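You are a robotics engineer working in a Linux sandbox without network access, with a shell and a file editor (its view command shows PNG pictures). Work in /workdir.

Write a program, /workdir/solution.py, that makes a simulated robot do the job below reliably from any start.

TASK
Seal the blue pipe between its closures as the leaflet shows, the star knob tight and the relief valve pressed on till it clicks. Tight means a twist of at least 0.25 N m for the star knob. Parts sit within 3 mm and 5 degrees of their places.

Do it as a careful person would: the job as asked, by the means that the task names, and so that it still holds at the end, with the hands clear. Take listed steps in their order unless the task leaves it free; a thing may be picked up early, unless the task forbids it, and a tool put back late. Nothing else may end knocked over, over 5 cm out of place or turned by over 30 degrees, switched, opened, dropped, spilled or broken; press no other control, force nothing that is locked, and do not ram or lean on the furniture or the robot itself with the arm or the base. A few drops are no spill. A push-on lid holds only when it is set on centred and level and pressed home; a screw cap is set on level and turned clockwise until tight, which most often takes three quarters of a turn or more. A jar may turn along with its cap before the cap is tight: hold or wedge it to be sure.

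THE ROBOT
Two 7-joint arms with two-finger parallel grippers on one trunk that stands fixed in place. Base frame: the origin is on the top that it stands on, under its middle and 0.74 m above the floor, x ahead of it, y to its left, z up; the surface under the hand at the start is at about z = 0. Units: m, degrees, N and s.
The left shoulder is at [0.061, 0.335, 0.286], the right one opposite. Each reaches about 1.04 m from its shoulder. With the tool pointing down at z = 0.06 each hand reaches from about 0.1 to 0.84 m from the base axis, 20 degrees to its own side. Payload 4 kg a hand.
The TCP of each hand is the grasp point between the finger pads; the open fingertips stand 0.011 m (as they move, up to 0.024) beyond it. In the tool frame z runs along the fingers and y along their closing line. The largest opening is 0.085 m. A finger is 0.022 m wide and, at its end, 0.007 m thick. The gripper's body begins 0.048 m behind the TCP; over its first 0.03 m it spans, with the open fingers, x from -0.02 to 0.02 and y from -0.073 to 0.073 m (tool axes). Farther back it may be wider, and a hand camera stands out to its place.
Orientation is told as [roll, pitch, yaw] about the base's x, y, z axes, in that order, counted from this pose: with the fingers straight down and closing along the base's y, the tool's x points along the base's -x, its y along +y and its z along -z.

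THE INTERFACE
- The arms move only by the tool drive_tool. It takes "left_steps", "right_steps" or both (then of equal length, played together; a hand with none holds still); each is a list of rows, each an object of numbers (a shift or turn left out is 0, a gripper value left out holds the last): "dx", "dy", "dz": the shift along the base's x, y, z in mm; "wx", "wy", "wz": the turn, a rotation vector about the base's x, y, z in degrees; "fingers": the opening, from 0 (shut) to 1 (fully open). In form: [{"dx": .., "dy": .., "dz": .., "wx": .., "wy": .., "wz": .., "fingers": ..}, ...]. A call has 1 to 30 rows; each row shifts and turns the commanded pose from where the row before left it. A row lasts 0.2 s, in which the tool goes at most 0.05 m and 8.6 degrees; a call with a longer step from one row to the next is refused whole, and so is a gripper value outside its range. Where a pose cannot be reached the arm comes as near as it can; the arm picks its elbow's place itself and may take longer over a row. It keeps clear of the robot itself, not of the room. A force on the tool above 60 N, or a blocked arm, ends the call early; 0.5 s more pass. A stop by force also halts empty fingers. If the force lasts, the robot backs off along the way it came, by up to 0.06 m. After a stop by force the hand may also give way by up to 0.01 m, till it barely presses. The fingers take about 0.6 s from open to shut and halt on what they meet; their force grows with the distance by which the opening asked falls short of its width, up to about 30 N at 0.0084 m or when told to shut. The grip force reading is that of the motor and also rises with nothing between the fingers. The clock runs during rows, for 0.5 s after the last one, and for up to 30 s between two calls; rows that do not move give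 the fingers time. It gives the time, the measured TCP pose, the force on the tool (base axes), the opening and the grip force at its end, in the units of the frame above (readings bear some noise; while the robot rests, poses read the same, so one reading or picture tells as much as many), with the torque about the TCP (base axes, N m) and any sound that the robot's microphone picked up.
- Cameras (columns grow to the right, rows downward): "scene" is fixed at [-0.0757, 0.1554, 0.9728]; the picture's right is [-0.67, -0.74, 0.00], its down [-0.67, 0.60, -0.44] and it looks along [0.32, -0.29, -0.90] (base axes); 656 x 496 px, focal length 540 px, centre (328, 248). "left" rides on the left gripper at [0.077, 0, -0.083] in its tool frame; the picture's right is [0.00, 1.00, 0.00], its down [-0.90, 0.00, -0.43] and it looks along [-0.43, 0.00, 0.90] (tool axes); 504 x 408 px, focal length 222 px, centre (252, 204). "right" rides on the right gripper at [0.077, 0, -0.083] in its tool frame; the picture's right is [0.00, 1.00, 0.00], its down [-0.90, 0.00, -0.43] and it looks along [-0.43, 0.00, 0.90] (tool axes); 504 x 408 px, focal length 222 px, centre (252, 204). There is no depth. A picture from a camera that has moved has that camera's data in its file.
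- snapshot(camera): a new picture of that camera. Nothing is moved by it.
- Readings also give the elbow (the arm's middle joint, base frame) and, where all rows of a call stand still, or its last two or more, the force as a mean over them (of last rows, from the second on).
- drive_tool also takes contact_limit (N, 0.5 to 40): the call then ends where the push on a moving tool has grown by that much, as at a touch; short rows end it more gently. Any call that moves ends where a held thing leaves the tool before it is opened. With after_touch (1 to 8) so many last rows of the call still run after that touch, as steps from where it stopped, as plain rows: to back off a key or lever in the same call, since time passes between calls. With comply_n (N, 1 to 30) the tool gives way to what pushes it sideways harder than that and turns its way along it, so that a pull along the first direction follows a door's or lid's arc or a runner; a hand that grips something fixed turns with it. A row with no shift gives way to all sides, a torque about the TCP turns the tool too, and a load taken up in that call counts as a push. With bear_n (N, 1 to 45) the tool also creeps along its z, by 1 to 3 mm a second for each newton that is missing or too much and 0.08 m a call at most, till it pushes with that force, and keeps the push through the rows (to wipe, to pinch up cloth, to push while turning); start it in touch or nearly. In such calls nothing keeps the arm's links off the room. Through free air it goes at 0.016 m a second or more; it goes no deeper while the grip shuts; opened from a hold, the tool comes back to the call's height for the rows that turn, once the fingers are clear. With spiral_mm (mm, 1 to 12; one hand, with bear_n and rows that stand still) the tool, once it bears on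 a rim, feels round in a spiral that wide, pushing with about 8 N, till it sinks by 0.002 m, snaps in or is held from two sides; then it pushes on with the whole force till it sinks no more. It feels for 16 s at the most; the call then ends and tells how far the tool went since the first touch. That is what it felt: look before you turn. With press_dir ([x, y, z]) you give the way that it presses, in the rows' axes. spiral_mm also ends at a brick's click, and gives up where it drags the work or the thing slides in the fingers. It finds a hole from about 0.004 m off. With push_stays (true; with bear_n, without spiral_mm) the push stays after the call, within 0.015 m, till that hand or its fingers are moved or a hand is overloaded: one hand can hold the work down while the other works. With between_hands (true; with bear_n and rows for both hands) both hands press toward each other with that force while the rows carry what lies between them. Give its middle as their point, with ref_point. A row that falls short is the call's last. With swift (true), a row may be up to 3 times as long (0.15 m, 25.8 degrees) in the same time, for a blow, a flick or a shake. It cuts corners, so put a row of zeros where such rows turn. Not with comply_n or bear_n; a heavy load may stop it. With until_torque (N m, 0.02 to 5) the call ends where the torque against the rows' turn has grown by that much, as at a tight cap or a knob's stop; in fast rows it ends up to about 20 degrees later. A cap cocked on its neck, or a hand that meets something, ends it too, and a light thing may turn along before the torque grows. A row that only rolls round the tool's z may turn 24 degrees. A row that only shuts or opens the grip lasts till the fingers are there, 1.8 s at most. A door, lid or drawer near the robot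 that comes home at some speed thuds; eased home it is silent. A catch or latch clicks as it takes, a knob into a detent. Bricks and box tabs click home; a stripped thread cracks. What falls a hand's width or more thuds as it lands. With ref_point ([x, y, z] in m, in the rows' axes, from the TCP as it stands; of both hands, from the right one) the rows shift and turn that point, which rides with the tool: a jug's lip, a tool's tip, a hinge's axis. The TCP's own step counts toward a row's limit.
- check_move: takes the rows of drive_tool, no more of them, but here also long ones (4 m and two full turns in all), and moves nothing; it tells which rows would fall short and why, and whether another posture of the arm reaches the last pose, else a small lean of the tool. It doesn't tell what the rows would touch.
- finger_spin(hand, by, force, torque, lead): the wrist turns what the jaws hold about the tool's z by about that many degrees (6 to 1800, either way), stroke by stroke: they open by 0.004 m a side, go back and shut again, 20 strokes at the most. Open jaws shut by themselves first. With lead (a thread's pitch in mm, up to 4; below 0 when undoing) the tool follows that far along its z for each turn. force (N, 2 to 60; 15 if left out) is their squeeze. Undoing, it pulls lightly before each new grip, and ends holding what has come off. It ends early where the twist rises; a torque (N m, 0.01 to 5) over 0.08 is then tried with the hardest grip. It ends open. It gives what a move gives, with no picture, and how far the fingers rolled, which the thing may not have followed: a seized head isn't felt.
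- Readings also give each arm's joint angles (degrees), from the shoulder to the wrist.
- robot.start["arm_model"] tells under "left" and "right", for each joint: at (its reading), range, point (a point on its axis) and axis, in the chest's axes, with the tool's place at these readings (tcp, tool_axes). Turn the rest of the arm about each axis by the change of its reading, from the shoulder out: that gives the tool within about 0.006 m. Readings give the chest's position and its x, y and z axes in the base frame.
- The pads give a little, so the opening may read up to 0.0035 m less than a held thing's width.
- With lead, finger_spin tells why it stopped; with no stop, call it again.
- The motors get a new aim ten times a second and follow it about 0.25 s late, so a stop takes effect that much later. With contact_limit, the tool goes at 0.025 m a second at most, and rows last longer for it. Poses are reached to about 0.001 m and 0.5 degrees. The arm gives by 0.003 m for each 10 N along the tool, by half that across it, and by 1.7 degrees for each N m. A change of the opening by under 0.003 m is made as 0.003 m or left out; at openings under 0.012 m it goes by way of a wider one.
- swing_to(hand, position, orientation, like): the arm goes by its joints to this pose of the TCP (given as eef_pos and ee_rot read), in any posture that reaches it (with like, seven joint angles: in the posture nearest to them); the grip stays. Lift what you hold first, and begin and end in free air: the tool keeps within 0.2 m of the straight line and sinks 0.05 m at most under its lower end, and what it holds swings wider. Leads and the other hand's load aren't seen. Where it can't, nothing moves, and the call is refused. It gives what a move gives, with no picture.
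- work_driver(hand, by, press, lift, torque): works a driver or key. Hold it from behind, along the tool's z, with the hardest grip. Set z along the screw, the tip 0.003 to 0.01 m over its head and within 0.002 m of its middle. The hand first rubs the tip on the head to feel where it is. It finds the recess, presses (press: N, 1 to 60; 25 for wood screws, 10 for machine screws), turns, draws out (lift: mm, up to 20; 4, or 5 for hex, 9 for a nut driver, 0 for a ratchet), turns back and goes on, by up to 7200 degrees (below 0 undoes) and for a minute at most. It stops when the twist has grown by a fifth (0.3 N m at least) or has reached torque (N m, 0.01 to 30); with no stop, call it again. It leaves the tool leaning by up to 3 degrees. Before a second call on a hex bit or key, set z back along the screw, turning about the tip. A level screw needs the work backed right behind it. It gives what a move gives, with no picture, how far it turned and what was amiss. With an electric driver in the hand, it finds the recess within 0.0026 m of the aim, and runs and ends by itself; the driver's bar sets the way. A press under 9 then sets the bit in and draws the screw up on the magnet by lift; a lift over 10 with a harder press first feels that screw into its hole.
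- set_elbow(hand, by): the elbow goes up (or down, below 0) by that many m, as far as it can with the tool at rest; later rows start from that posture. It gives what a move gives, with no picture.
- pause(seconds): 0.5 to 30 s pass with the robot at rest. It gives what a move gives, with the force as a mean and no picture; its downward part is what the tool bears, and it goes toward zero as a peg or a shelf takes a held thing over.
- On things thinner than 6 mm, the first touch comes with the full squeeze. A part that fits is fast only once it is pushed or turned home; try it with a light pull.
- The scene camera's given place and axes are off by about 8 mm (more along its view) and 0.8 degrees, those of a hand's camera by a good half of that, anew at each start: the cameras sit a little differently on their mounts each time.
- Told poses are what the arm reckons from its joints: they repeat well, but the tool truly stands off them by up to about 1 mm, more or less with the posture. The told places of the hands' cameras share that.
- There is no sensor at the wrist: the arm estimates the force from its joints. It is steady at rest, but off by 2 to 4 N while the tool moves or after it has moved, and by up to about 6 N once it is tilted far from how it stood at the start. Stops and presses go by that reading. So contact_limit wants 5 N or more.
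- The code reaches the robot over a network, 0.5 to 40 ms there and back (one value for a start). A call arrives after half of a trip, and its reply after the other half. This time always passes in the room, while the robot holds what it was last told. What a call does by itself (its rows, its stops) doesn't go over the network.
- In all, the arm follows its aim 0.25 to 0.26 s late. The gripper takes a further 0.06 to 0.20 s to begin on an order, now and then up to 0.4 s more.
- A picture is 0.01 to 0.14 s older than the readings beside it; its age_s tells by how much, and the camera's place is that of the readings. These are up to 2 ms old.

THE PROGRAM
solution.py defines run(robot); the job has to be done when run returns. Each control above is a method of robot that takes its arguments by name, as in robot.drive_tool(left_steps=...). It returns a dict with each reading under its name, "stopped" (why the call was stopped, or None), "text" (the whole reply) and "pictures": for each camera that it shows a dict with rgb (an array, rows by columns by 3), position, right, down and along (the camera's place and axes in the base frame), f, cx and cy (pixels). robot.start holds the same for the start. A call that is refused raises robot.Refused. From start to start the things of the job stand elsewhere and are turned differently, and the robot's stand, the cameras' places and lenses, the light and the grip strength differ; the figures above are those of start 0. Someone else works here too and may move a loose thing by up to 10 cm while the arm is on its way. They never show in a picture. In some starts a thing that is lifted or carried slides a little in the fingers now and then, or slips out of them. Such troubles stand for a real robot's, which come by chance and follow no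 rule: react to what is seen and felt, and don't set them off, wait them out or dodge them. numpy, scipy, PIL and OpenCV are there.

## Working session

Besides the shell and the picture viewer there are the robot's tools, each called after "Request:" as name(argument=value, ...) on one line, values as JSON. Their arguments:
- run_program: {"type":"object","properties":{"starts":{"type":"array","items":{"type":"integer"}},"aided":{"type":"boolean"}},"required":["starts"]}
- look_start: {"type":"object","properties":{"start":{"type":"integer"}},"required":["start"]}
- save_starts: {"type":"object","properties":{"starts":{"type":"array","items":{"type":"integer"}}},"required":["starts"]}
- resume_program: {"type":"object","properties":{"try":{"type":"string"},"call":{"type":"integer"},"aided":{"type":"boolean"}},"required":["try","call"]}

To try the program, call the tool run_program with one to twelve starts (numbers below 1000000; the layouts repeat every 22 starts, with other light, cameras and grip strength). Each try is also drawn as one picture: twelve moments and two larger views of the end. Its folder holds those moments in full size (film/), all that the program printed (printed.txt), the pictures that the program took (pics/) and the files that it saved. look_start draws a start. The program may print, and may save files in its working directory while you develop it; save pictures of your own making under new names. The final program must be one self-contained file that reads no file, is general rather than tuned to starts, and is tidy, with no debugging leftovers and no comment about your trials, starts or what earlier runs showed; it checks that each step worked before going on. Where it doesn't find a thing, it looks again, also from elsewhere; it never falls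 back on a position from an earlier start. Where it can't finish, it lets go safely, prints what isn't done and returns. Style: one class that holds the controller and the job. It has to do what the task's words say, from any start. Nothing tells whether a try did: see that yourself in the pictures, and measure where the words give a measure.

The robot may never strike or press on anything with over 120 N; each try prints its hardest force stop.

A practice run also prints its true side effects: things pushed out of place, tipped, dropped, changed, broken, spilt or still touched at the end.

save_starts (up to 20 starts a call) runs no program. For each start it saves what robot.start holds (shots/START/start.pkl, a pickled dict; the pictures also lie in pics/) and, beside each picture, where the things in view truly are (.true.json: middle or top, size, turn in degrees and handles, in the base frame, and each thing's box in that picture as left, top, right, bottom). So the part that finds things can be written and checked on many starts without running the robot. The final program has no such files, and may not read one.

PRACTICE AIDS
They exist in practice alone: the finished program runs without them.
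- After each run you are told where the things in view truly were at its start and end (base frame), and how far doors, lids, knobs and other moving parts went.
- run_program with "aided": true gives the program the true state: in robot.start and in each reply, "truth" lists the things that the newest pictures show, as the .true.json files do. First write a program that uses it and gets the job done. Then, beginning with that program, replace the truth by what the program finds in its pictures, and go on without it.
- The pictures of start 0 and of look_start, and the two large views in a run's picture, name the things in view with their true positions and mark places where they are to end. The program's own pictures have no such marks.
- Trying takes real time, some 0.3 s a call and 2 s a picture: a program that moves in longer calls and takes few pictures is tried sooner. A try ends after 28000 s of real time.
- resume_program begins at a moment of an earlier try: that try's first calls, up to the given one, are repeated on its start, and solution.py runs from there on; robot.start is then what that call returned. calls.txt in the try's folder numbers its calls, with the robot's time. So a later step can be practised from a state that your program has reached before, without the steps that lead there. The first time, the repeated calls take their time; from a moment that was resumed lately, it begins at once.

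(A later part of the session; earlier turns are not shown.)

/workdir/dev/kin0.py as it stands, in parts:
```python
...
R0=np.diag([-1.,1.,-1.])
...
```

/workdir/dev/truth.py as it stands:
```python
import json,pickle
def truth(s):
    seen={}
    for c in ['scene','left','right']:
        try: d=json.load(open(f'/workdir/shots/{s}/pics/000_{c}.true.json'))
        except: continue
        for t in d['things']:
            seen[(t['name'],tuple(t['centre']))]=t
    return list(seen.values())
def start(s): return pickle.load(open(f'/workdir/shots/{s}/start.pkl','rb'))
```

Request:
run_program(starts=[6], aided=true)

```text
start 6: the program ran to its end; ended at 86 s after 38 calls; force stops 0; side effects: none; picture: runs/006_start6/film.png
truly, at the start (base frame, m): bottom closure middle [0.193, 0.079, 0.094], turned -68.0 degrees; pipe seal middle [0.04, 0.133, 0.008], turned 25.0 degrees; filler core middle [0.246, 0.294, 0.065], turned -119.0 degrees; test pipe middle [0.233, 0.401, 0.06], turned 28.0 degrees; pipe seal middle [0.145, -0.093, 0.008], turned -112.0 degrees; top closure middle [0.13, -0.168, 0.01], turned -104.0 degrees; star knob middle [0.242, -0.108, 0.012], turned -99.0 degrees; relief valve middle [0.335, -0.104, 0.011], turned 68.0 degrees; leaflet middle [0.471, 0.124, 0.133], turned -89.0 degrees; reagent bottle middle [0.59, -0.34, 0.078], turned -105.0 degrees; core peg middle [0.246, 0.294, 0.016], turned -119.0 degrees
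truly, at the end (base frame, m): bottom closure middle [0.193, 0.079, 0.094], turned -68.0 degrees; pipe seal middle [0.04, 0.133, 0.008], turned 25.0 degrees; filler core middle [0.246, 0.294, 0.065], turned -119.0 degrees; test pipe middle [0.233, 0.401, 0.06], turned 28.0 degrees; pipe seal middle [0.145, -0.093, 0.008], turned -112.0 degrees; top closure middle [0.13, -0.168, 0.01], turned -104.0 degrees; star knob middle [0.242, -0.108, 0.012], turned -99.0 degrees; relief valve middle [0.335, -0.104, 0.011], turned 68.0 degrees; leaflet middle [0.471, 0.124, 0.133], turned -89.0 degrees; core peg middle [0.246, 0.294, 0.016], turned -119.0 degrees; reagent bottle middle [0.59, -0.34, 0.078], turned -105.0 degrees
[0.1, -20.3, -110.2] F [0.9, 0.8, 1.7] w 0.0851 t 49.6
   real [ 63.1  -0.5  -4.5 113.9   0.8  86.9   2. ] pinv [ 63.658  -0.681  -3.945 113.916   0.804  86.897   2.07 ] fkerr [ 0.085  0.151 -0.141]
go right [ 0.13  -0.168  0.234] -> [0.1302, -0.1683, 0.2338] [-0.1, -20.0, -109.6] F [-1.3, -0.2, 1.6] w 0.0851 t 50.5
   real [ 62.6   3.6  -5.2 121.6   1.1  74.8   2. ] pinv [ 63.758   3.65   -4.11  121.544   1.032  74.916   1.536] fkerr [ 0.233  0.255 -0.157]
go right [ 0.13  -0.168  0.176] -> [0.1299, -0.1679, 0.1757] [-0.1, -20.0, -110.1] F [-0.6, 0.1, 1.2] w 0.0851 t 51.5
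   real [ 66.6   9.9  -0.9 128.2   0.9  61.9   1.7] pinv [ 63.999  10.014  -4.151 127.999   1.52   62.086   0.759] fkerr [ 0.04  -0.118 -0.352]
go right [ 0.13  -0.168  0.118] -> [0.1299, -0.1681, 0.1187] [0.0, -20.0, -110.2] F [-0.2, 1.0, 2.2] w 0.0851 t 52.4
   real [ 66.5  18.3  -1.4 133.1   1.5  48.6   0.7] pinv [ 64.47   18.48   -3.878 133.073   2.391  48.542  -0.305] fkerr [-0.08   0.463 -0.333]
go right [ 0.13  -0.168  0.06 ] -> [0.1303, -0.1677, 0.0595] [0.1, -20.0, -110.3] F [-1.1, -0.6, 1.5] w 0.0851 t 53.4
   real [ 66.6  28.9  -1.3 136.4   2.4  34.7  -0.3] pinv [ 65.293  28.781  -3.017 136.472   3.621  34.825  -1.535] fkerr [ 0.116  0.516 -0.308]
go right [ 0.13  -0.168  0.205] -> [0.13, -0.168, 0.2049] [0.1, -19.5, -110.3] F [-0.7, 1.3, -1.2] w 0.0851 t 54.7
   real [ 64.7   6.   -3.3 125.3   1.1  68.1   1.2] pinv [ 65.654   6.433  -2.122 125.043   1.057  68.51    1.49 ] fkerr [-0.351  0.612 -0.112]
go right [ 0.13  -0.168  0.35 ] -> [0.1307, -0.1675, 0.3505] [0.1, -20.1, -109.7] F [1.5, 0.5, 0.4] w 0.0851 t 56.1
   real [ 63.2  -3.2  -4.2 105.    0.9  98.2   2.8] pinv [ 65.605  -3.435  -1.862 105.319   0.766  98.086   2.527] fkerr [0.467 0.308 0.079]
refused it found no way there; nothing moved [-122.615    4.095  175.     104.043    2.294   99.856    7.685] [0.]
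swing [0.3, -0.3, 0.35] like [ -37.11   -11.17   -34.175  106.179   -6.295   83.133 -175.   ] [0.015] got [-36.5, -11.0, -33.9, 106.2, -6.1, 83.2, -176.2] [ 0.3  -0.3   0.35] [-0.1, 0.2, 0.0] dt 9.699999999999996 
swing [0.3, -0.3, 0.35] like [  4.666  -9.51   -1.716 107.01   -0.289  82.487 153.676] [0.] got [8.1, -9.7, 1.4, 107.3, 0.0, 82.3, 153.3] [ 0.3   -0.301  0.35 ] [0.3, 0.0, -19.9] dt 17.200000000000003 
swing [0.3, -0.3, 0.35] like [ 65.653 -16.474  43.089 108.16   11.225  84.129 175.   ] [0.002] got [65.3, -16.4, 42.8, 108.3, 11.3, 83.9, 174.9] [ 0.3  -0.3   0.35] [-0.2, -0.1, 19.9] dt 3.299999999999997
```

```bash
cd /workdir; cut -c1-260 $(ls -d runs/* | tail -1)/printed.txt
```

```text
go right [ 0.403 -0.148  0.28 ] -> [0.4025, -0.1482, 0.2798] [0.1, -0.2, 0.0] F [-0.5, 2.3, -1.0] w 0.0851 t 1.2
   real [  7.7  14.3 -25.4  96.8   6.5  70.1 145.5] pinv [  8.227  14.434 -24.833  96.519   6.416  70.382 145.475] fkerr [ 0.028  0.155 -0.304]
go right [ 0.351 -0.224  0.315] -> [0.3513, -0.2238, 0.3152] [0.1, -0.2, 0.0] F [1.2, 2.0, 0.8] w 0.0851 t 2.3
   real [ -2.2   1.5 -22.4 103.8   0.5  74.6 159.6] pinv [ -1.361   1.589 -21.618 103.644   0.616  74.839 159.587] fkerr [ 0.098  0.293 -0.662]
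go right [ 0.3  -0.3   0.35] -> [0.2999, -0.2997, 0.3493] [-0.1, 0.0, 0.1] F [0.2, 1.9, 0.9] w 0.0851 t 3.5
   real [ -4.3  -9.5  -9.  107.   -1.4  82.4 175.6] pinv [ -7.597  -9.482 -11.568 106.742  -1.912  82.547 175.   ] fkerr [-0.442 -0.453 -0.141]
go right [ 0.3   -0.3    0.266] -> [0.3002, -0.2994, 0.2661] [-0.3, 0.3, 0.2] F [-0.1, -0.5, 1.2] w 0.0851 t 4.8
   real [ -3.4  -5.7  -9.5 119.8  -0.7  66.1 174.4] pinv [ -3.114  -6.002  -8.945 119.999  -0.95   65.931 174.668] fkerr [ 0.097 -0.437 -0.212]
go right [ 0.3   -0.3    0.183] -> [0.3003, -0.3002, 0.1831] [0.1, 0.1, 0.1] F [0.2, -0.1, 1.5] w 0.0851 t 5.9
   real [ -2.9   2.   -9.7 130.9   0.3  47.3 173. ] pinv [ -2.663   1.826  -9.759 131.018   0.464  47.178 172.623] fkerr [-0.141 -0.238 -0.248]
go right [ 0.3 -0.3  0.1] -> [0.2988, -0.2997, 0.0999] [0.1, 0.2, -0.1] F [-0.2, 0.6, 2.8] w 0.0851 t 7.1
   real [ -3.8  15.3 -12.6 139.4   7.2  26.  165. ] pinv [ -0.415  14.946  -8.602 139.557   5.092  25.738 167.507] fkerr [ 0.531  0.183 -0.089]
go right [ 0.299 -0.3    0.183] -> [0.2998, -0.2997, 0.184] [0.1, -0.1, -0.3] F [0.2, 1.8, -1.2] w 0.0851 t 8.2
   real [-11.7   2.  -19.  130.8   0.8  47.2 171.9] pinv [ -7.635   1.968 -14.744 130.878   0.566  47.336 172.444] fkerr [-0.017  0.367 -0.342]
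go right [ 0.3   -0.3    0.267] -> [0.2999, -0.3005, 0.2666] [-0.2, -0.1, 0.2] F [-0.7, 0.3, -1.0] w 0.0851 t 9.4
   real [ -7.6  -6.1 -12.9 119.9  -1.3  65.9 175.5] pinv [ -8.067  -6.02  -13.198 119.827  -1.546  66.098 175.   ] fkerr [0.305 0.133 0.033]
go right [ 0.3  -0.3   0.35] -> [0.2996, -0.2997, 0.3497] [0.2, 0.2, -0.3] F [0.5, -0.6, -0.4] w 0.0851 t 10.7
   real [ -3.   -9.3  -7.8 106.8  -1.5  82.6 175.3] pinv [ -3.886  -9.454  -8.596 106.823  -1.422  82.52  175.   ] fkerr [ 0.347  0.36  -0.086]
swing [0.3, -0.3, 0.35] like [ 70.448 -17.908  45.625 108.22   12.748  84.639 -87.458] [0.] got [74.4, -19.3, 47.4, 108.4, 14.2, 85.1, -90.0] [ 0.3  -0.3   0.35] [-0.1, 0.1, 119.9] dt 14.0 
go right [ 0.3  -0.3   0.35] -> [0.2997, -0.3001, 0.3497] [-0.1, 0.1, 119.9] F [0.8, -0.1, 1.0] w 0.0851 t 25.4
   real [ 74.4 -19.3  47.4 108.4  14.2  85.1 -90. ] pinv [ 74.412 -19.342  47.376 108.34   14.201  85.12  -89.968] fkerr [-0.105 -0.079 -0.263]
go right [ 0.3  -0.3   0.35] -> [0.2997, -0.3001, 0.3497] [-0.1, 0.1, 119.9] F [0.5, 0.0, 1.0] w 0.0851 t 26.2
   real [ 74.4 -19.3  47.4 108.4  14.2  85.1 -90. ] pinv [ 74.478 -19.276  47.529 108.257  14.139  85.169 -89.815] fkerr [-0.105 -0.079 -0.263]
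go right [ 0.3   -0.3    0.267] -> [0.3001, -0.2999, 0.2672] [0.3, 0.0, 120.4] F [0.0, -0.8, 1.7] w 0.0851 t 27.3
   real [ 76.9 -15.6  56.4 121.2  13.9  68.4 -86.4] pinv [ 76.116 -15.795  55.529 121.633  14.062  67.988 -87.036] fkerr [0.47  0.166 0.231]
go right [ 0.3   -0.3    0.183] -> [0.3004, -0.2997, 0.1836] [0.0, -0.1, 120.0] F [-0.6, 1.0, 1.1] w 0.0851 t 28.8
   real [ 84.2  -0.2  79.6 132.8   0.1  47.3 -64.7] pinv [ 83.448  -0.538  78.411 132.955   0.734  47.102 -65.574] fkerr [-0.195  0.005 -0.095]
go right [ 0.3 -0.3  0.1] -> [0.2996, -0.3004, 0.0993] [0.1, -0.1, 119.9] F [0.9, 1.8, 0.5] w 0.0851 t 30.2
   real [ 50.9  20.3  56.1 141.2 -33.5  31.7 -27.2] pinv [ 52.873  20.827  58.648 141.242 -34.566  32.359 -25.779] fkerr [ 0.352  0.377 -0.105]
go right [ 0.3   -0.3    0.183] -> [0.2997, -0.2999, 0.1833] [-0.2, -0.2, 119.9] F [-1.2, 0.0, -1.7] w 0.0851 t 31.6
   real [ 79.3  -0.4  74.5 133.    0.2  46.9 -65. ] pinv [ 81.2    -0.012  76.634 132.915  -0.035  47.168 -64.613] fkerr [ 0.711 -0.002 -0.273]
go right [ 0.3   -0.3    0.266] -> [0.3009, -0.3008, 0.267] [-0.2, 0.0, 119.9] F [0.8, 0.0, 1.0] w 0.0851 t 32.8
   real [ 74.1 -15.   54.7 121.5  13.2  67.7 -85.5] pinv [ 76.832 -15.936  56.142 121.555  14.185  68.133 -87.159] fkerr [-0.053 -0.025 -0.307]
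go right [ 0.3  -0.3   0.35] -> [0.2989, -0.2995, 0.3499] [0.1, 0.2, 119.9] F [1.4, -0.2, -1.5] w 0.0851 t 33.9
   real [ 72.6 -18.7  46.2 108.4  13.7  84.9 -89.3] pinv [ 75.042 -19.482  47.776 108.262  14.343  85.253 -90.164] fkerr [ 0.362 -0.04  -0.055]
swing [0.13, -0.168, 0.35] like [ 68.048 -19.058   1.147 113.42    0.372  85.626   3.005] [0.] got [66.0, -19.0, -0.2, 113.4, -0.1, 85.5, 3.7] [ 0.13  -0.168  0.35 ] [0.0, 0.0, -110.2] dt 5.399999999999999 
go right [ 0.13  -0.168  0.292] -> [0.1299, -0.1687, 0.2922] [0.0, -0.1, -110.2] F [1.0, 0.2, 1.1] w 0.0851 t 40.3
   real [ 65.2 -17.4  -0.6 123.2  -0.2  74.3   4.1] pinv [ 65.878 -17.425  -0.258 123.284  -0.083  74.132   3.735] fkerr [ 0.128  0.325 -0.183]
go right [ 0.13  -0.168  0.234] -> [0.1303, -0.1672, 0.2337] [0.0, -0.2, -110.2] F [0.8, 1.6, 2.8] w 0.0851 t 41.2
   real [ 64.4 -13.3  -1.3 132.2  -0.4  61.2   4.3] pinv [ 65.813 -13.634  -0.324 132.399  -0.09   61.226   3.792] fkerr [ 0.183  0.408 -0.079]
go right [ 0.13  -0.168  0.176] -> [0.1289, -0.168, 0.176] [0.0, -0.1, -109.7] F [-1.3, 0.5, 0.4] w 0.0851 t 42.2
   real [ 64.   -6.8  -2.1 140.7  -0.4  46.2   4.4] pinv [ 65.788  -6.831  -0.379 140.755  -0.066  46.067   3.797] fkerr [ 0.107 -0.216 -0.1  ]
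go right [ 0.13  -0.168  0.118] -> [0.1302, -0.1677, 0.1418] [0.2, 0.2, -110.2] F [1.1, 0.3, 2.6] w 0.0851 t 43.7
   real [ 63.7  -1.   -2.6 145.3   0.2  35.4   3.3] pinv [ 65.311   3.819  -0.933 145.      0.129  28.122   3.601] fkerr [ 0.456  0.358 -0.255]
go right [ 0.13  -0.168  0.06 ] -> [0.1303, -0.1676, 0.14] [0.2, 0.2, -110.2] F [1.3, 0.1, 1.7] w 0.0851 t 44.9
   real [ 63.7  -0.6  -2.7 145.4   0.2  35.    3.3] pinv [ 64.604  17.559  -1.928 145.      3.752   8.903  -0.152] fkerr [ 0.084  0.532 -0.003]
go right [ 0.13  -0.168  0.245] -> [0.1302, -0.168, 0.2455] [0.0, 0.4, -110.1] F [-0.7, 0.8, -1.0] w 0.0851 t 46.0
   real [ 62.5 -14.8  -2.6 130.8  -0.8  63.7   5.2] pinv [ 63.577 -14.603  -2.023 130.676  -0.468  63.802   4.568] fkerr [-0.102 -0.16  -0.561]
go right [ 0.13  -0.168  0.35 ] -> [0.1301, -0.1676, 0.3493] [0.0, -0.2, -109.6] F [-0.8, 0.2, -0.4] w 0.0851 t 47.2
   real [ 63.5 -18.8  -1.7 113.3  -0.6  85.6   5.4] pinv [ 63.733 -18.995  -1.489 113.347  -0.489  85.633   4.893] fkerr [-0.347  0.415  0.331]
swing [0.13, -0.168, 0.35] like [ 68.493  -3.508   0.825 105.394   0.849  98.088   2.29 ] [0.] got [63.7, -3.2, -3.8, 105.2, 0.7, 98.1, 2.4] [ 0.13  -0.168  0.35 ] [0.1, -20.2, -110.2] dt 1.3999999999999986 
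go right [ 0.13  -0.168  0.292] -> [0.1299, -0.1679, 0.2914] [0.1, -20.3, -110.2] F [0.9, 0.8, 1.7] w 0.0851 t 49.6
   real [ 63.1  -0.5  -4.5 113.9   0.8  86.9   2. ] pinv [ 63.658  -0.681  -3.945 113.916   0.804  86.897   2.07 ] fkerr [ 0.085  0.151 -0.141]
go right [ 0.13  -0.168  0.234] -> [0.1302, -0.1683, 0.2338] [-0.1, -20.0, -109.6] F [-1.3, -0.2, 1.6] w 0.0851 t 50.5
   real [ 62.6   3.6  -5.2 121.6   1.1  74.8   2. ] pinv [ 63.758   3.65   -4.11  121.544   1.032  74.916   1.536] fkerr [ 0.233  0.255 -0.157]
go right [ 0.13  -0.168  0.176] -> [0.1299, -0.1679, 0.1757] [-0.1, -20.0, -110.1] F [-0.6, 0.1, 1.2] w 0.0851 t 51.5
   real [ 66.6   9.9  -0.9 128.2   0.9  61.9   1.7] pinv [ 63.999  10.014  -4.151 127.999   1.52   62.086   0.759] fkerr [ 0.04  -0.118 -0.352]
go right [ 0.13  -0.168  0.118] -> [0.1299, -0.1681, 0.1187] [0.0, -20.0, -110.2] F [-0.2, 1.0, 2.2] w 0.0851 t 52.4
   real [ 66.5  18.3  -1.4 133.1   1.5  48.6   0.7] pinv [ 64.47   18.48   -3.878 133.073   2.391  48.542  -0.305] fkerr [-0.08   0.463 -0.333]
go right [ 0.13  -0.168  0.06 ] -> [0.1303, -0.1677, 0.0595] [0.1, -20.0, -110.3] F [-1.1, -0.6, 1.5] w 0.0851 t 53.4
   real [ 66.6  28.9  -1.3 136.4   2.4  34.7  -0.3] pinv [ 65.293  28.781  -3.017 136.472   3.621  34.825  -1.535] fkerr [ 0.116  0.516 -0.308]
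go right [ 0.13  -0.168  0.205] -> [0.13, -0.168, 0.2049] [0.1, -19.5, -110.3] F [-0.7, 1.3, -1.2] w 0.0851 t 54.7
   real [ 64.7   6.   -3.3 125.3   1.1  68.1   1.2] pinv [ 65.654   6.433  -2.122 125.043   1.057  68.51    1.49 ] fkerr [-0.351  0.612 -0.112]
go right [ 0.13  -0.168  0.35 ] -> [0.1307, -0.1675, 0.3505] [0.1, -20.1, -109.7] F [1.5, 0.5, 0.4] w 0.0851 t 56.1
   real [ 63.2  -3.2  -4.2 105.    0.9  98.2   2.8] pinv [ 65.605  -3.435  -1.862 105.319   0.766  98.086   2.527] fkerr [0.467 0.308 0.079]
refused it found no way there; nothing moved [-122.615    4.095  175.     104.043    2.294   99.856    7.685] [0.]
swing [0.3, -0.3, 0.35] like [ -37.11   -11.17   -34.175  106.179   -6.295   83.133 -175.   ] [0.015] got [-36.5, -11.0, -33.9, 106.2, -6.1, 83.2, -176.2] [ 0.3  -0.3   0.35] [-0.1, 0.2, 0.0] dt 9.699999999999996 
swing [0.3, -0.3, 0.35] like [  4.666  -9.51   -1.716 107.01   -0.289  82.487 153.676] [0.] got [8.1, -9.7, 1.4, 107.3, 0.0, 82.3, 153.3] [ 0.3   -0.301  0.35 ] [0.3, 0.0, -19.9] dt 17.200000000000003 
swing [0.3, -0.3, 0.35] like [ 65.653 -16.474  43.089 108.16   11.225  84.129 175.   ] [0.002] got [65.3, -16.4, 42.8, 108.3, 11.3, 83.9, 174.9] [ 0.3  -0.3   0.35] [-0.2, -0.1, 19.9] dt 3.299999999999997 
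```

```bash
cd /workdir; python3 -c "
import cv2,numpy as np
im=cv2.imread('runs/005_start6/pics/010_right.png')
im2=cv2.imread('runs/005_start6/pics/053_left.png')
o=[]
for i in (im,im2):
  g=(255*(i[220:408]/255.)**0.55).astype(np.uint8)
  g=cv2.resize(g,None,fx=3.8,fy=3.8,interpolation=cv2.INTER_CUBIC)
  for u in range(0,504,20): cv2.putText(g,str(u),(int((u+.5)*3.8)-10,12),0,0.4,(0,0,255),1); cv2.line(g,(int((u+.5)*3.8),14),(int((u+.5)*3.8),24),(0,0,255))
  for v in range(220,408,20): cv2.putText(g,str(v),(960,int((v-220+.5)*3.8)+4),0,0.4,(0,0,255),1); cv2.line(g,(940,int((v-220+.5)*3.8)),(955,int((v-220+.5)*3.8)),(0,0,255))
  o.append(g)
cv2.imwrite('pics/t.png',np.vstack(o))"
```

```text
(no output)
```

View /workdir/pics/t.png

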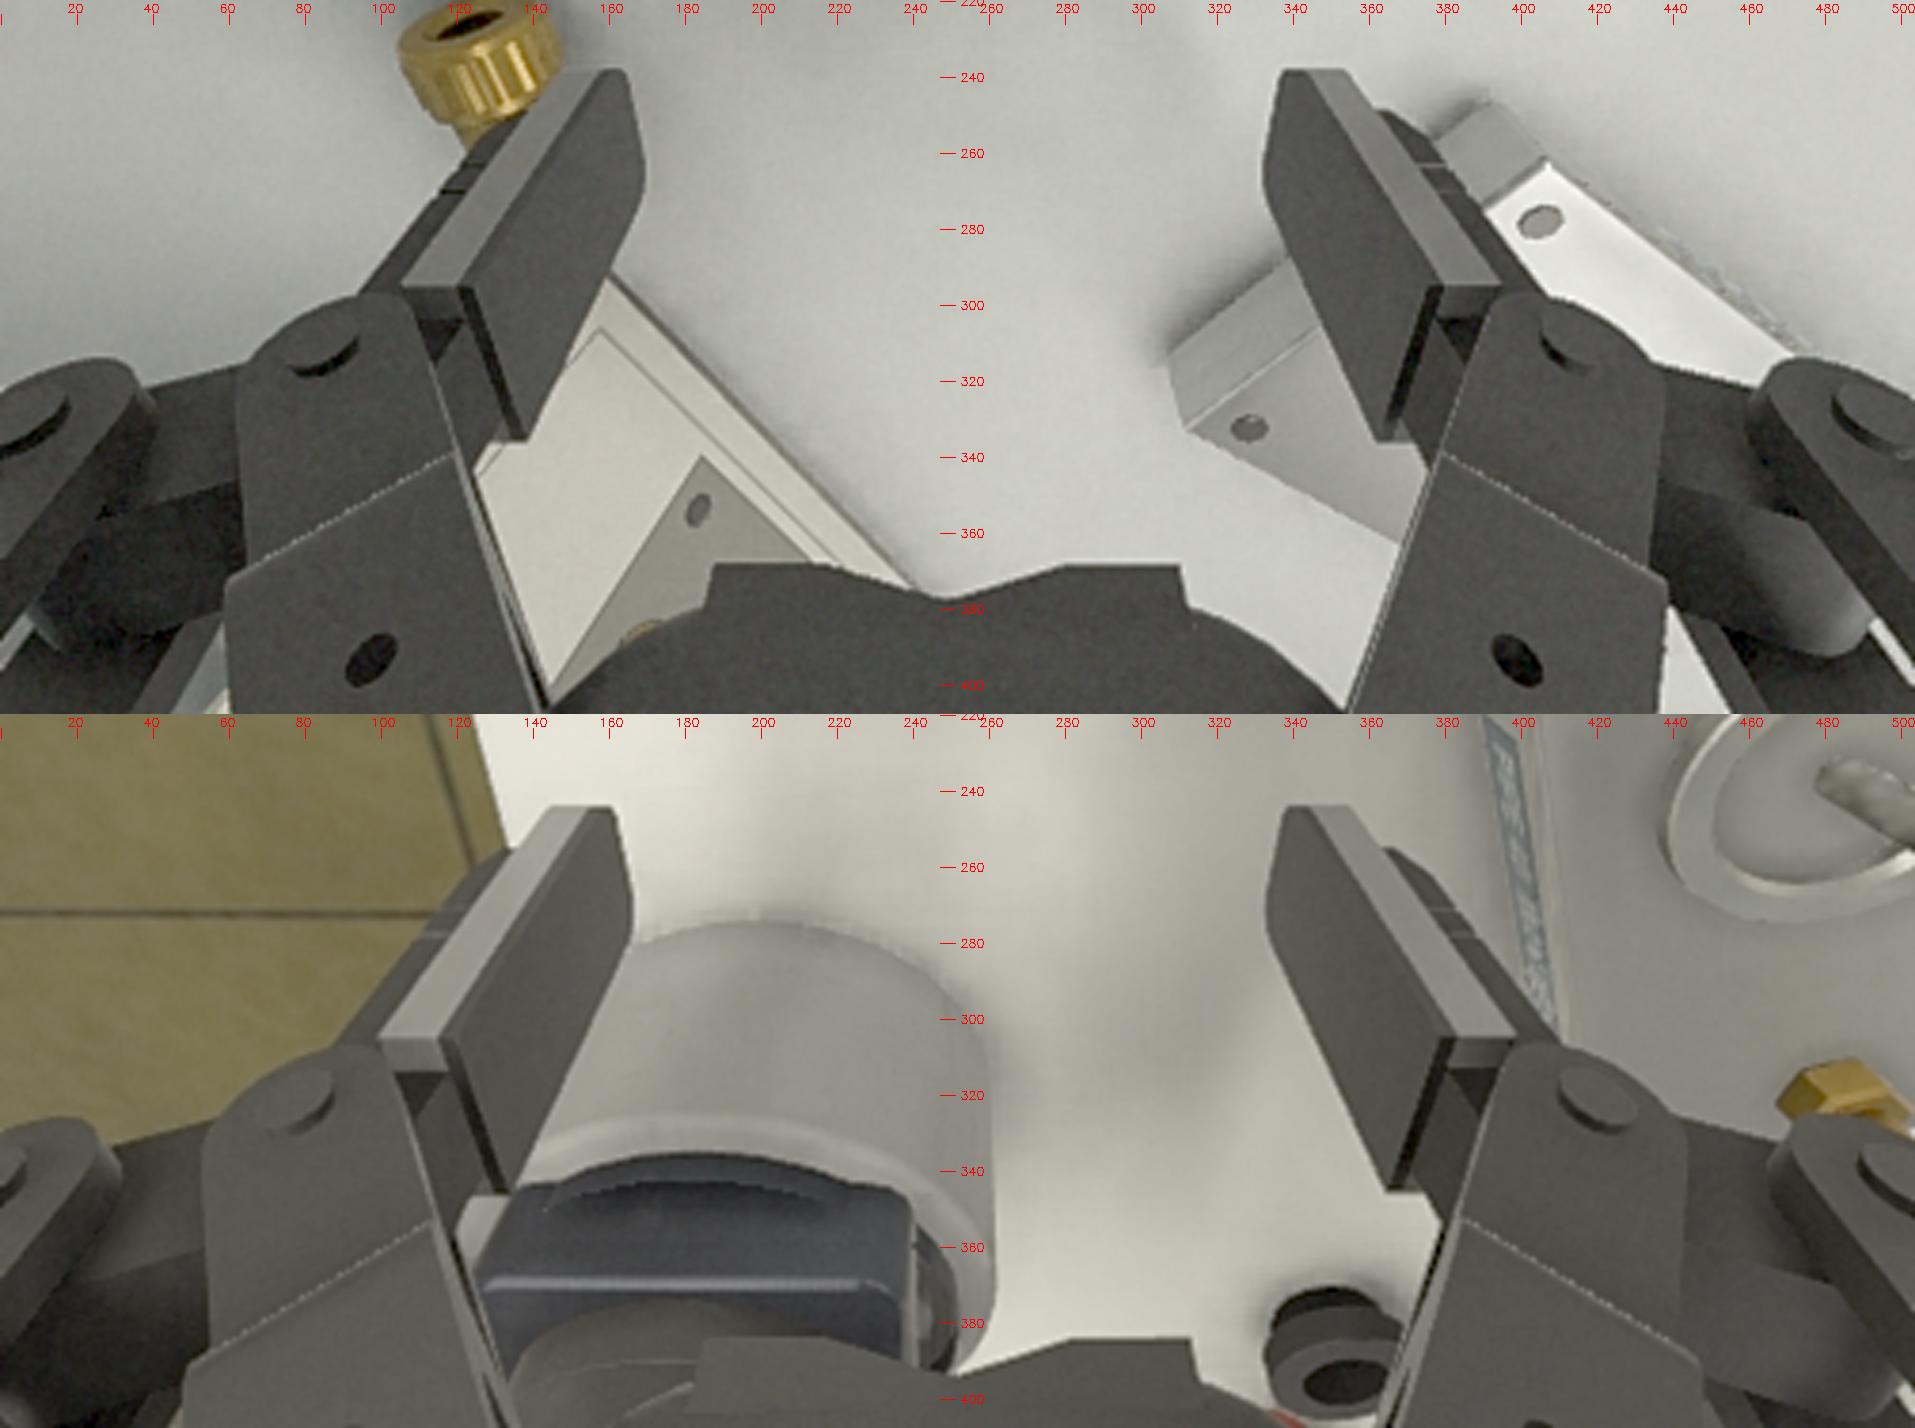

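```bash
cd /workdir/dev; python3 -c "
from truth import *; from kin0 import *
import glob
np.set_printoptions(precision=5,suppress=True,linewidth=200)
L=[]
for d in glob.glob('../shots/*'):
    st=start(int(d.split('/')[-1]))
    for h in('left','right'):
        c=st['pictures'][h]; R=Rot.from_euler('xyz',st[h+'_ee_rot'],degrees=True).as_matrix()@R0
        L.append(np.r_[R.T@(np.array(c['position'])-st[h+'_eef_pos']),R.T@c['along'],R.T@c['right'],c['f'],c['cx'],c['cy'],c['rgb'].shape[:2]])
L=np.array(L);print(L.mean(0));print(L.std(0)); print(c['position'],c['along'],c['f'],c['rgb'].dtype)
"
cat > fitgrip.py <<'E'
import numpy as np,cv2,glob,pickle
from truth import *
from scipy.spatial.transform import Rotation as Rot
from scipy.ndimage import map_coordinates
from scipy.optimize import least_squares
np.set_printoptions(precision=4,suppress=True,linewidth=200)
C0=np.array([0.077,0,-0.083]); a=np.radians(25.6)
A0=np.array([[0,1,0],[-np.cos(a),0,-np.sin(a)],[-np.sin(a),0,np.cos(a)]])
F=222.3
def proj(P,d):
    A=Rot.from_rotvec(d[3:6]).as_matrix()@A0
    X=(P-C0-d[:3])@A.T
    return X[...,:2]/X[...,2:]*F+[251.5,203.5]
def back(uv,axis,val,d):
    A=Rot.from_rotvec(d[3:6]).as_matrix()@A0
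    r=np.r_[(np.array(uv)-[251.5,203.5])/F,1]@A; o=C0+d[:3]
    return o+r*(val-o[axis])/r[axis]
def px(x,y): return (x/3.8-.5,y/3.8-.5+220)
if __name__=='__main__':
    # corners in the top picture, right finger then left finger
    known=[((0.011,0.0426,-0.0265),px(1441,287),px(471,287)),((-0.011,0.0426,-0.0265),px(1376,440),px(528,440))]
    P=np.array([k[0] for k in known]); 
    for k in known: print(proj(np.array(k[0]),np.zeros(6)),k[1],k[2])
    print(proj(np.array([[0.011,0.0426,0.011],[-0.011,0.0426,0.011]]),np.zeros(6)),px(1283,70),px(1263,185))
    for y in (565,1338-714): print(back(px(1120,y),2,-0.048,np.zeros(6)))
E
python3 fitgrip.py
```

```text
[  0.07688  -0.       -0.08276  -0.43065  -0.00006   0.90252   0.00003   1.        0.00007 222.3     252.      204.      408.      504.     ]
[0.00072 0.00077 0.00049 0.00069 0.00091 0.00034 0.00081 0.      0.00088 0.      0.      0.      0.      0.     ]
[ 0.3776 -0.0784  0.4171] [ 0.432  -0.001  -0.9019] 222.3 uint8
[370.6624 301.7058] (378.7105263157895, 295.0263157894737) (123.44736842105264, 295.0263157894737)
[357.9317 340.7829] (361.60526315789474, 335.2894736842105) (138.44736842105263, 335.2894736842105)
[[335.0907 240.5956]
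 [328.6197 273.6413]] (337.13157894736844, 237.92105263157896) (331.8684210526316, 268.1842105263158)
[ 0.0108  0.0116 -0.048 ]
[ 0.0032  0.0122 -0.048 ]
```

```bash
cd /workdir/dev; python3 -c "
from kin0 import *
import glob,json,re
np.set_printoptions(precision=5,suppress=True,linewidth=200)
for run in ('004_start6','005_start6'):
  G=[]
  for l in open(f'../runs/{run}/printed.txt'):
    m=re.match(r'go (\w+) .*-> (\[.*?\]) (\[.*?\])',l)
    if m: G.append((m[1],np.array(eval(m[2])),eval(m[3])))
  for f in sorted(glob.glob(f'../runs/{run}/pics/*t.json'))[2:]:
    c=json.load(open(f)); h=f.split('_')[-1][:-5]; best=None
    for hh,p,r in G:
        if hh!=h: continue
        R=Rot.from_euler('xyz',r,degrees=True).as_matrix()@R0
        o=R.T@(np.array(c['position'])-p); e=np.linalg.norm(o-[0.077,0,-0.083])
        if best is None or e<best[0]: best=(e,o,R.T@c['along'],R.T@c['right'])
    print(f[-14:],best[1]*1000,best[2],best[3])
" | awk 'NR%2==0'
```

```text
/007_left.json [ 75.92708   0.2028  -82.19846] [-0.43054 -0.00185  0.90257] [-0.00058  1.       0.00187]
/011_left.json [ 76.22185  -0.10274 -82.43311] [-0.43105 -0.00145  0.90229] [-0.00132  1.00001  0.00095]
/016_left.json [ 76.13029  -0.12517 -82.48474] [-0.43124 -0.00209  0.90218] [-0.00052  0.99995  0.00209]
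/020_left.json [ 76.27646  -0.25415 -82.25507] [-0.43096 -0.00182  0.90234] [-0.0009   1.00001  0.00152]
/025_left.json [ 76.02831  -0.20305 -82.52215] [-0.43035 -0.00146  0.90261] [0.00024 1.00001 0.00171]
/029_left.json [ 76.30695  -0.08291 -82.3489 ] [-0.43116 -0.00164  0.90223] [-0.00087  1.00001  0.00146]
007_right.json [ 77.36337   1.38394 -82.21341] [-0.43124 -0.00086  0.90216] [-0.00084  1.00002  0.0006 ]
012_right.json [ 75.96003   1.43713 -82.65137] [-0.43037 -0.0018   0.90261] [-0.00057  0.99996  0.00178]
016_right.json [ 76.17247   1.55009 -82.60897] [-0.43077 -0.00161  0.90247] [-0.00076  0.99997  0.00142]
021_right.json [ 76.23843   1.39427 -82.68221] [-0.43087 -0.00052  0.9024 ] [-0.00024  0.99993  0.00044]
027_right.json [ 76.47917   0.78897 -82.27043] [-0.42995  0.00018  0.90279] [0.00046 1.00005 0.00001]
031_right.json [ 76.17037   0.66723 -81.99482] [-0.42929 -0.00146  0.90312] [0.00009 1.00006 0.00162]
037_right.json [ 76.21647   0.9386  -82.16039] [-0.43003 -0.0021   0.90275] [-0.00047  0.99999  0.00211]
041_right.json [ 76.21647   0.9386  -82.16039] [-0.42996 -0.00201  0.90282] [-0.0006   0.99999  0.00195]
/048_left.json [ 75.8652    0.46743 -82.83165] [-0.42881  0.00058  0.90332] [-0.0008   1.00001 -0.00099]
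```

```bash
cd /workdir/dev; cat > fitgrip.py <<'E'
import numpy as np,cv2,glob,pickle
from truth import *
from scipy.spatial.transform import Rotation as Rot
from scipy.ndimage import map_coordinates
from scipy.optimize import least_squares
np.set_printoptions(precision=4,suppress=True,linewidth=200)
C0=np.array([0.0769,0,-0.0828]); a=np.radians(25.51)
A0=np.array([[0,1,0],[-np.cos(a),0,-np.sin(a)],[-np.sin(a),0,np.cos(a)]])
F=222.3; PP=np.array([251.5,203.5])
def proj(P,d):
    A=Rot.from_rotvec(d[3:6]).as_matrix()@A0
    X=(P-C0-d[:3])@A.T
    return X[...,:2]/X[...,2:]*F+PP
def back(uv,axis,val,d):
    A=Rot.from_rotvec(d[3:6]).as_matrix()@A0
    r=np.r_[(np.array(uv)-PP)/F,1]@A; o=C0+d[:3]
    return o+r*(val-o[axis])/r[axis]
def px(x,y): return (x/3.8-.5,y/3.8-.5+220)
def pts(S,n=8):
    S=np.concatenate([S,S[:,::-1]*[1,-1,1]]); t=np.linspace(0,1,n)[None,:,None]
    return (S[:,:1]*(1-t)+S[:,1:]*t).reshape(-1,3),np.repeat(S[:,1]-S[:,0],n,0)
def normals(P,T,d):
    u=proj(P,d); t=proj(P+T*1e-3,d)-u; t/=np.linalg.norm(t,axis=1)[:,None]
    return u,np.c_[t[:,1],-t[:,0]]
def edges(g,u,n,reach):
    s=np.arange(-reach-1,reach+1.01,0.25); t=np.c_[-n[:,1],n[:,0]]
    prof=0
    for k in(-1,0,1):
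        p=u[:,None]+n[:,None]*s[None,:,None]+k*t[:,None]
        prof=prof+map_coordinates(g,[p[...,1],p[...,0]],order=1,mode='nearest')/3
    D=prof[:,8:]-prof[:,:-8]; s=s[4:-4]; i=np.clip(D.argmax(1),3,len(s)-4); r=np.arange(len(u))
    W=np.stack([np.maximum(D[r,i+k]-0.6*D[r,i],0) for k in range(-3,4)],1)+1e-9
    off=s[i]+(W@np.arange(-3,4))*0.25/W.sum(1)
    ok=(D[r,i]>22)&(u[:,1]<404)&(u[:,0]>3)&(u[:,0]<500)
    return u+n*off[:,None],ok
def fit(g,S):
    P,T=pts(S); u,n=normals(P,T,np.zeros(6))
    b=cv2.GaussianBlur(np.log(g+20),(0,0),1.5); gx=cv2.Sobel(b,cv2.CV_32F,1,0);gy=cv2.Sobel(b,cv2.CV_32F,0,1)
    ax=np.arange(-0.012,0.0121,0.001); G=np.stack(np.meshgrid(ax,ax,ax),-1).reshape(-1,1,3)
    X=(P[::2]-C0-G)@A0.T; U=np.rint(X[...,:2]/X[...,2:]*F+PP).astype(int); U[...,0]=U[...,0].clip(0,503);U[...,1]=U[...,1].clip(0,407)
    sc=np.clip(gx[U[...,1],U[...,0]]*n[::2,0]+gy[U[...,1],U[...,0]]*n[::2,1],0,1).sum(1)
    d=np.r_[G[sc.argmax(),0],0,0,0,0]
    for reach in(5,4,3,2):
        u,n=normals(P,T,d); e,ok=edges(g,u,n,reach)
        f=lambda d:np.r_[(((proj(P,d)-e)*n).sum(1)+d[6])[ok],d[3:6]/0.03]
        d=least_squares(f,d,loss='cauchy',f_scale=reach*0.2,x_scale=[1e-3]*3+[1e-2]*3+[1]).x
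    return d,e,n,ok,f(d)[:-3]
if __name__=='__main__':
    known=np.array([(0.011,0.0426,-0.0265),(-0.011,0.0426,-0.0265),(0.011,-0.0426,-0.0265),(-0.011,-0.0426,-0.0265)])
    U=np.array([px(1441,287),px(1376,440),px(471,287),px(528,440)])
    d=least_squares(lambda d:np.r_[(proj(known,d)-U).ravel(),d[3:]/0.003],np.zeros(6)).x; print(d)
    segs=[((1272,215),(1368,420),1,.0426),((1280,88),(1266,155),1,.0426),((1290,69),(1336,69),0,.009),((1445,158),(1528,277),0,.0075),
      ((1422,488),(1365,655),0,.015),((1075,565),(1172,565),2,-.048),((968,595),(1052,571),0,.0108),((1181,572),(1186,598),2,-.048),((1205,611),(1270,642),0,.0195),((1662,366),(1745,383),0,.013),((1275,645),(1325,686),0,.0195)]
    g=cv2.imread('../runs/005_start6/pics/010_right.png').astype(np.float32).mean(2)
    S=[]
    for p,q,ax,v in segs:
        s=np.array([back(px(*p),ax,v,d),back(px(*q),ax,v,d)])
        P=s.mean(0)[None];u,n=normals(P,(s[1]-s[0])[None],d)
        o=(u+3*n)[0];i=(u-3*n)[0]
        if g[int(o[1]),int(o[0])]<g[int(i[1]),int(i[0])]: s=s[::-1]
        S.append(s)
    S=np.array(S); S0=S.copy()
    fs=sorted(glob.glob('../shots/*/pics/000_left.png')+glob.glob('../shots/*/pics/000_right.png'))
    G=[cv2.imread(f).astype(np.float32).mean(2) for f in fs]
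    for it in range(4):
        R=[fit(g,S) for g in G]
        print('median abs',np.round([np.median(np.abs(r[4])) for r in R],2)[:30])
        R=[r for r in R if np.median(np.abs(r[4]))<(0.6 if it==0 else 0.3) and r[3].sum()>90]; print(len(R))
        def f(x):
            S=x[:S0.size].reshape(S0.shape); D=x[S0.size:].reshape(-1,7); P,T=pts(S)
            out=[(((proj(P,d)-r[1])*r[2]).sum(1)+d[6])[r[3]] for d,r in zip(D,R)]
            return np.concatenate(out+[(D/[.03,.03,.03,.06,.06,.06,1]).ravel(),((S-S0)/0.02).ravel(),(S[:2,:,1].ravel()-.0426)/1e-4,(S[0,:,0]+.011)/1e-4])
        x=np.r_[S.ravel(),np.concatenate([r[0] for r in R])]
        from scipy.sparse import lil_matrix
        for k in range(3):
            r0=f(x); J=np.zeros((len(r0),len(x)))
            for j in range(S0.size):
                y=x.copy();y[j]+=1e-6;J[:,j]=(f(y)-r0)/1e-6
            own=np.concatenate([np.full(r[3].sum(),i) for i,r in enumerate(R)]+[np.repeat(np.arange(len(R)),7)])
            for j in range(7):
                y=x.copy();y[S0.size+j::7]+=1e-6;dd=(f(y)-r0)/1e-6
                J[np.arange(len(own)),S0.size+own*7+j]=dd[:len(own)]
            w=np.ones(len(r0)); m=len(own)-7*len(R); w[:m]=1/(1+(r0[:m]/0.3)**2)
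            x=x-np.linalg.solve(J.T@(J*w[:,None]),J.T@(w*r0))
        S=x[:S0.size].reshape(S0.shape); D=x[S0.size:].reshape(-1,7)
        print('mean',D.mean(0),'std',D.std(0),np.median(np.abs(f(x)[:m])))
    print((S*1000).reshape(-1,6).round(2)); np.save('S.npy',S)
E
time python3 fitgrip.py
```

```text
[-0.0061  0.0003  0.002   0.0014 -0.0003  0.0004]
median abs [0.29 0.22 0.25 0.19 0.35 0.29 0.23 0.28 0.2  0.23 0.24 0.36 0.34 0.3  0.23 0.43 0.21 0.25 0.21 0.25 0.32 0.32 0.28 0.24 0.22 0.27 0.32 0.2  0.19 0.26]
76
mean [-0.0002 -0.     -0.0012  0.0002  0.0001 -0.0003 -0.0037] std [0.0037 0.0027 0.0042 0.0067 0.0049 0.0049 0.16  ] 0.09687419599170655
median abs [0.14 0.16 0.13 0.22 0.15 0.14 0.15 0.24 0.13 0.11 0.16 0.13 0.16 0.25 0.14 0.23 0.25 0.24 0.16 0.15 0.2  0.13 0.16 0.18 0.1  0.19 0.1  0.14 0.12 0.16]
57
mean [-0.0002 -0.0003 -0.0006  0.0008  0.0005  0.0002 -0.0029] std [0.0036 0.0029 0.0041 0.0062 0.0052 0.0049 0.1238] 0.100553530682573
median abs [0.19 0.12 0.16 0.15 0.24 0.17 0.16 0.25 0.14 0.11 0.2  0.12 0.27 0.23 0.24 0.23 0.18 0.21 0.22 0.28 0.19 0.12 0.32 0.12 0.11 0.33 0.1  0.2  0.16 0.1 ]
49
mean [-0.0003 -0.0003 -0.0006  0.0004 -0.0004  0.0006 -0.0036] std [0.0036 0.0027 0.0045 0.0117 0.0067 0.0051 0.15  ] 0.11397961894509695
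median abs [0.18 0.23 0.13 0.14 0.23 0.15 0.16 0.13 0.16 0.23 0.16 0.24 0.29 0.19 0.24 0.23 0.14 0.16 0.16 0.17 0.17 0.12 0.17 0.16 0.16 0.15 0.1  0.15 0.17 0.13]
42
mean [-0.0003 -0.0002 -0.0014  0.0005 -0.0002  0.0008  0.0005] std [0.0035 0.0028 0.0039 0.0073 0.0049 0.0056 0.1562] 0.11222627296222842
[[-11.    42.6  -32.35 -11.    42.6    6.59]
 [ -5.12  42.6   10.61   6.53  42.6   11.12]
 [  9.    43.09   9.78   8.9   47.8   10.07]
 [  6.92  55.72  -4.43   6.08  56.67 -27.03]
 [ 11.98  31.03 -46.42  10.11  48.59 -25.67]
 [ 10.66  10.36 -48.62  10.44  19.88 -48.48]
 [  9.62  -6.83 -51.91   9.76   0.11 -50.14]
 [ -0.35  18.69 -43.89   3.14  18.45 -49.23]
 [ 18.75  13.74 -56.43  17.19  16.46 -56.19]
 [ 13.    54.62 -36.23  13.    59.8  -37.68]
 [ 11.2   21.2  -54.99  10.89  22.24 -55.65]]
real	0m37.815s
user	0m35.909s
sys	0m2.380s
```

```bash
cd /workdir/dev; python3 - <<'E'
s=open('fitgrip.py').read()
s=s.replace("S=np.array(S); S0=S.copy()","S=np.array(S); S0=S.copy(); dref=d.copy(); U0=proj(S0,dref); T0=U0[:,1]-U0[:,0]; T0/=np.linalg.norm(T0,axis=1)[:,None]")
s=s.replace("((S-S0)/0.02).ravel(),","((S-S0)/0.01).ravel(),3*((proj(S,dref)-U0)*T0[:,None]).sum(2).ravel(),")
s=s.replace("(0.6 if it==0 else 0.3) and r[3].sum()>90","(0.6 if it==0 else 0.3) and r[3].sum()>110")
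s=s.replace("        R=[fit(g,S) for g in G]\n","        if it: dref=fit(g,S)[0][:6]\n        R=[fit(g,S) for g in G]\n")
s+='''
    ims=[]
    for f in fs[:8]:
        im=cv2.imread(f); d,e,n,ok,r=fit(im.astype(np.float32).mean(2),S); P,T=pts(S); u=proj(P,d)
        im=cv2.resize((255*(im[220:]/255.)**.6).astype(np.uint8),None,fx=2,fy=2)
        for p,o in zip(u,ok): cv2.circle(im,(int(p[0]*2+1),int((p[1]-220)*2+1)),1,(0,255,0) if o else (0,0,255),-1)
        ims.append(im)
    cv2.imwrite('../pics/t.png',np.vstack([np.hstack(ims[i:i+2]) for i in range(0,8,2)]))
'''
open('fitgrip.py','w').write(s)
E
time python3 fitgrip.py
```

```text
[-0.0061  0.0003  0.002   0.0014 -0.0003  0.0004]
median abs [0.29 0.22 0.25 0.19 0.35 0.29 0.23 0.28 0.2  0.23 0.24 0.36 0.34 0.3  0.23 0.43 0.21 0.25 0.21 0.25 0.32 0.32 0.28 0.24 0.22 0.27 0.32 0.2  0.19 0.26]
70
mean [ 0.     -0.0001 -0.002   0.001   0.0002 -0.0002 -0.0043] std [0.0037 0.0027 0.0039 0.0077 0.0051 0.005  0.1544] 0.1041700621357582
median abs [0.09 0.16 0.09 0.13 0.14 0.12 0.13 0.19 0.12 0.12 0.1  0.12 0.12 0.14 0.16 0.23 0.18 0.14 0.13 0.14 0.13 0.17 0.17 0.13 0.11 0.11 0.07 0.16 0.11 0.17]
69
mean [ 0.0001 -0.0001 -0.0022  0.0016  0.0001 -0.0001 -0.0017] std [0.0037 0.0028 0.004  0.0065 0.005  0.0048 0.1615] 0.09911965075139371
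median abs [0.1  0.12 0.07 0.08 0.11 0.07 0.11 0.12 0.09 0.1  0.13 0.13 0.12 0.13 0.09 0.17 0.18 0.12 0.07 0.12 0.12 0.11 0.11 0.11 0.1  0.11 0.06 0.12 0.12 0.19]
70
mean [ 0.0001 -0.0001 -0.0021  0.0014 -0.0001 -0.0001 -0.0019] std [0.0037 0.0028 0.004  0.0058 0.005  0.0048 0.1558] 0.08654987937201478
median abs [0.1  0.09 0.06 0.08 0.09 0.07 0.08 0.08 0.07 0.06 0.09 0.13 0.09 0.1  0.09 0.15 0.18 0.12 0.05 0.09 0.11 0.09 0.09 0.08 0.07 0.08 0.05 0.1  0.08 0.15]
70
mean [ 0.0001 -0.0001 -0.002   0.0014 -0.     -0.0001  0.0007] std [0.0037 0.0028 0.004  0.0058 0.005  0.0048 0.1667] 0.08510209596302769
[[-11.    42.6  -25.34 -11.    42.6    3.64]
 [ -5.79  42.6    9.56   5.4   42.6    9.56]
 [ 10.08  42.56   7.     9.57  48.82   7.88]
 [  6.75  55.92  -6.13   6.75  56.   -22.63]
 [ 10.51  25.1  -54.89  10.12  33.68 -44.85]
 [ 10.16   8.45 -49.72  10.05  14.87 -49.66]
 [ 10.17   1.34 -51.47  10.15   6.84 -49.98]
 [ 10.34  15.25 -50.36  10.25  15.28 -51.8 ]
 [  7.93  16.93 -51.33   7.63  20.6  -53.01]
 [  7.14  60.95 -32.63   7.14  66.32 -34.6 ]
 [  8.31  20.55 -53.54   8.04  22.91 -55.56]]
real	0m41.290s
user	0m39.485s
sys	0m3.004s
```

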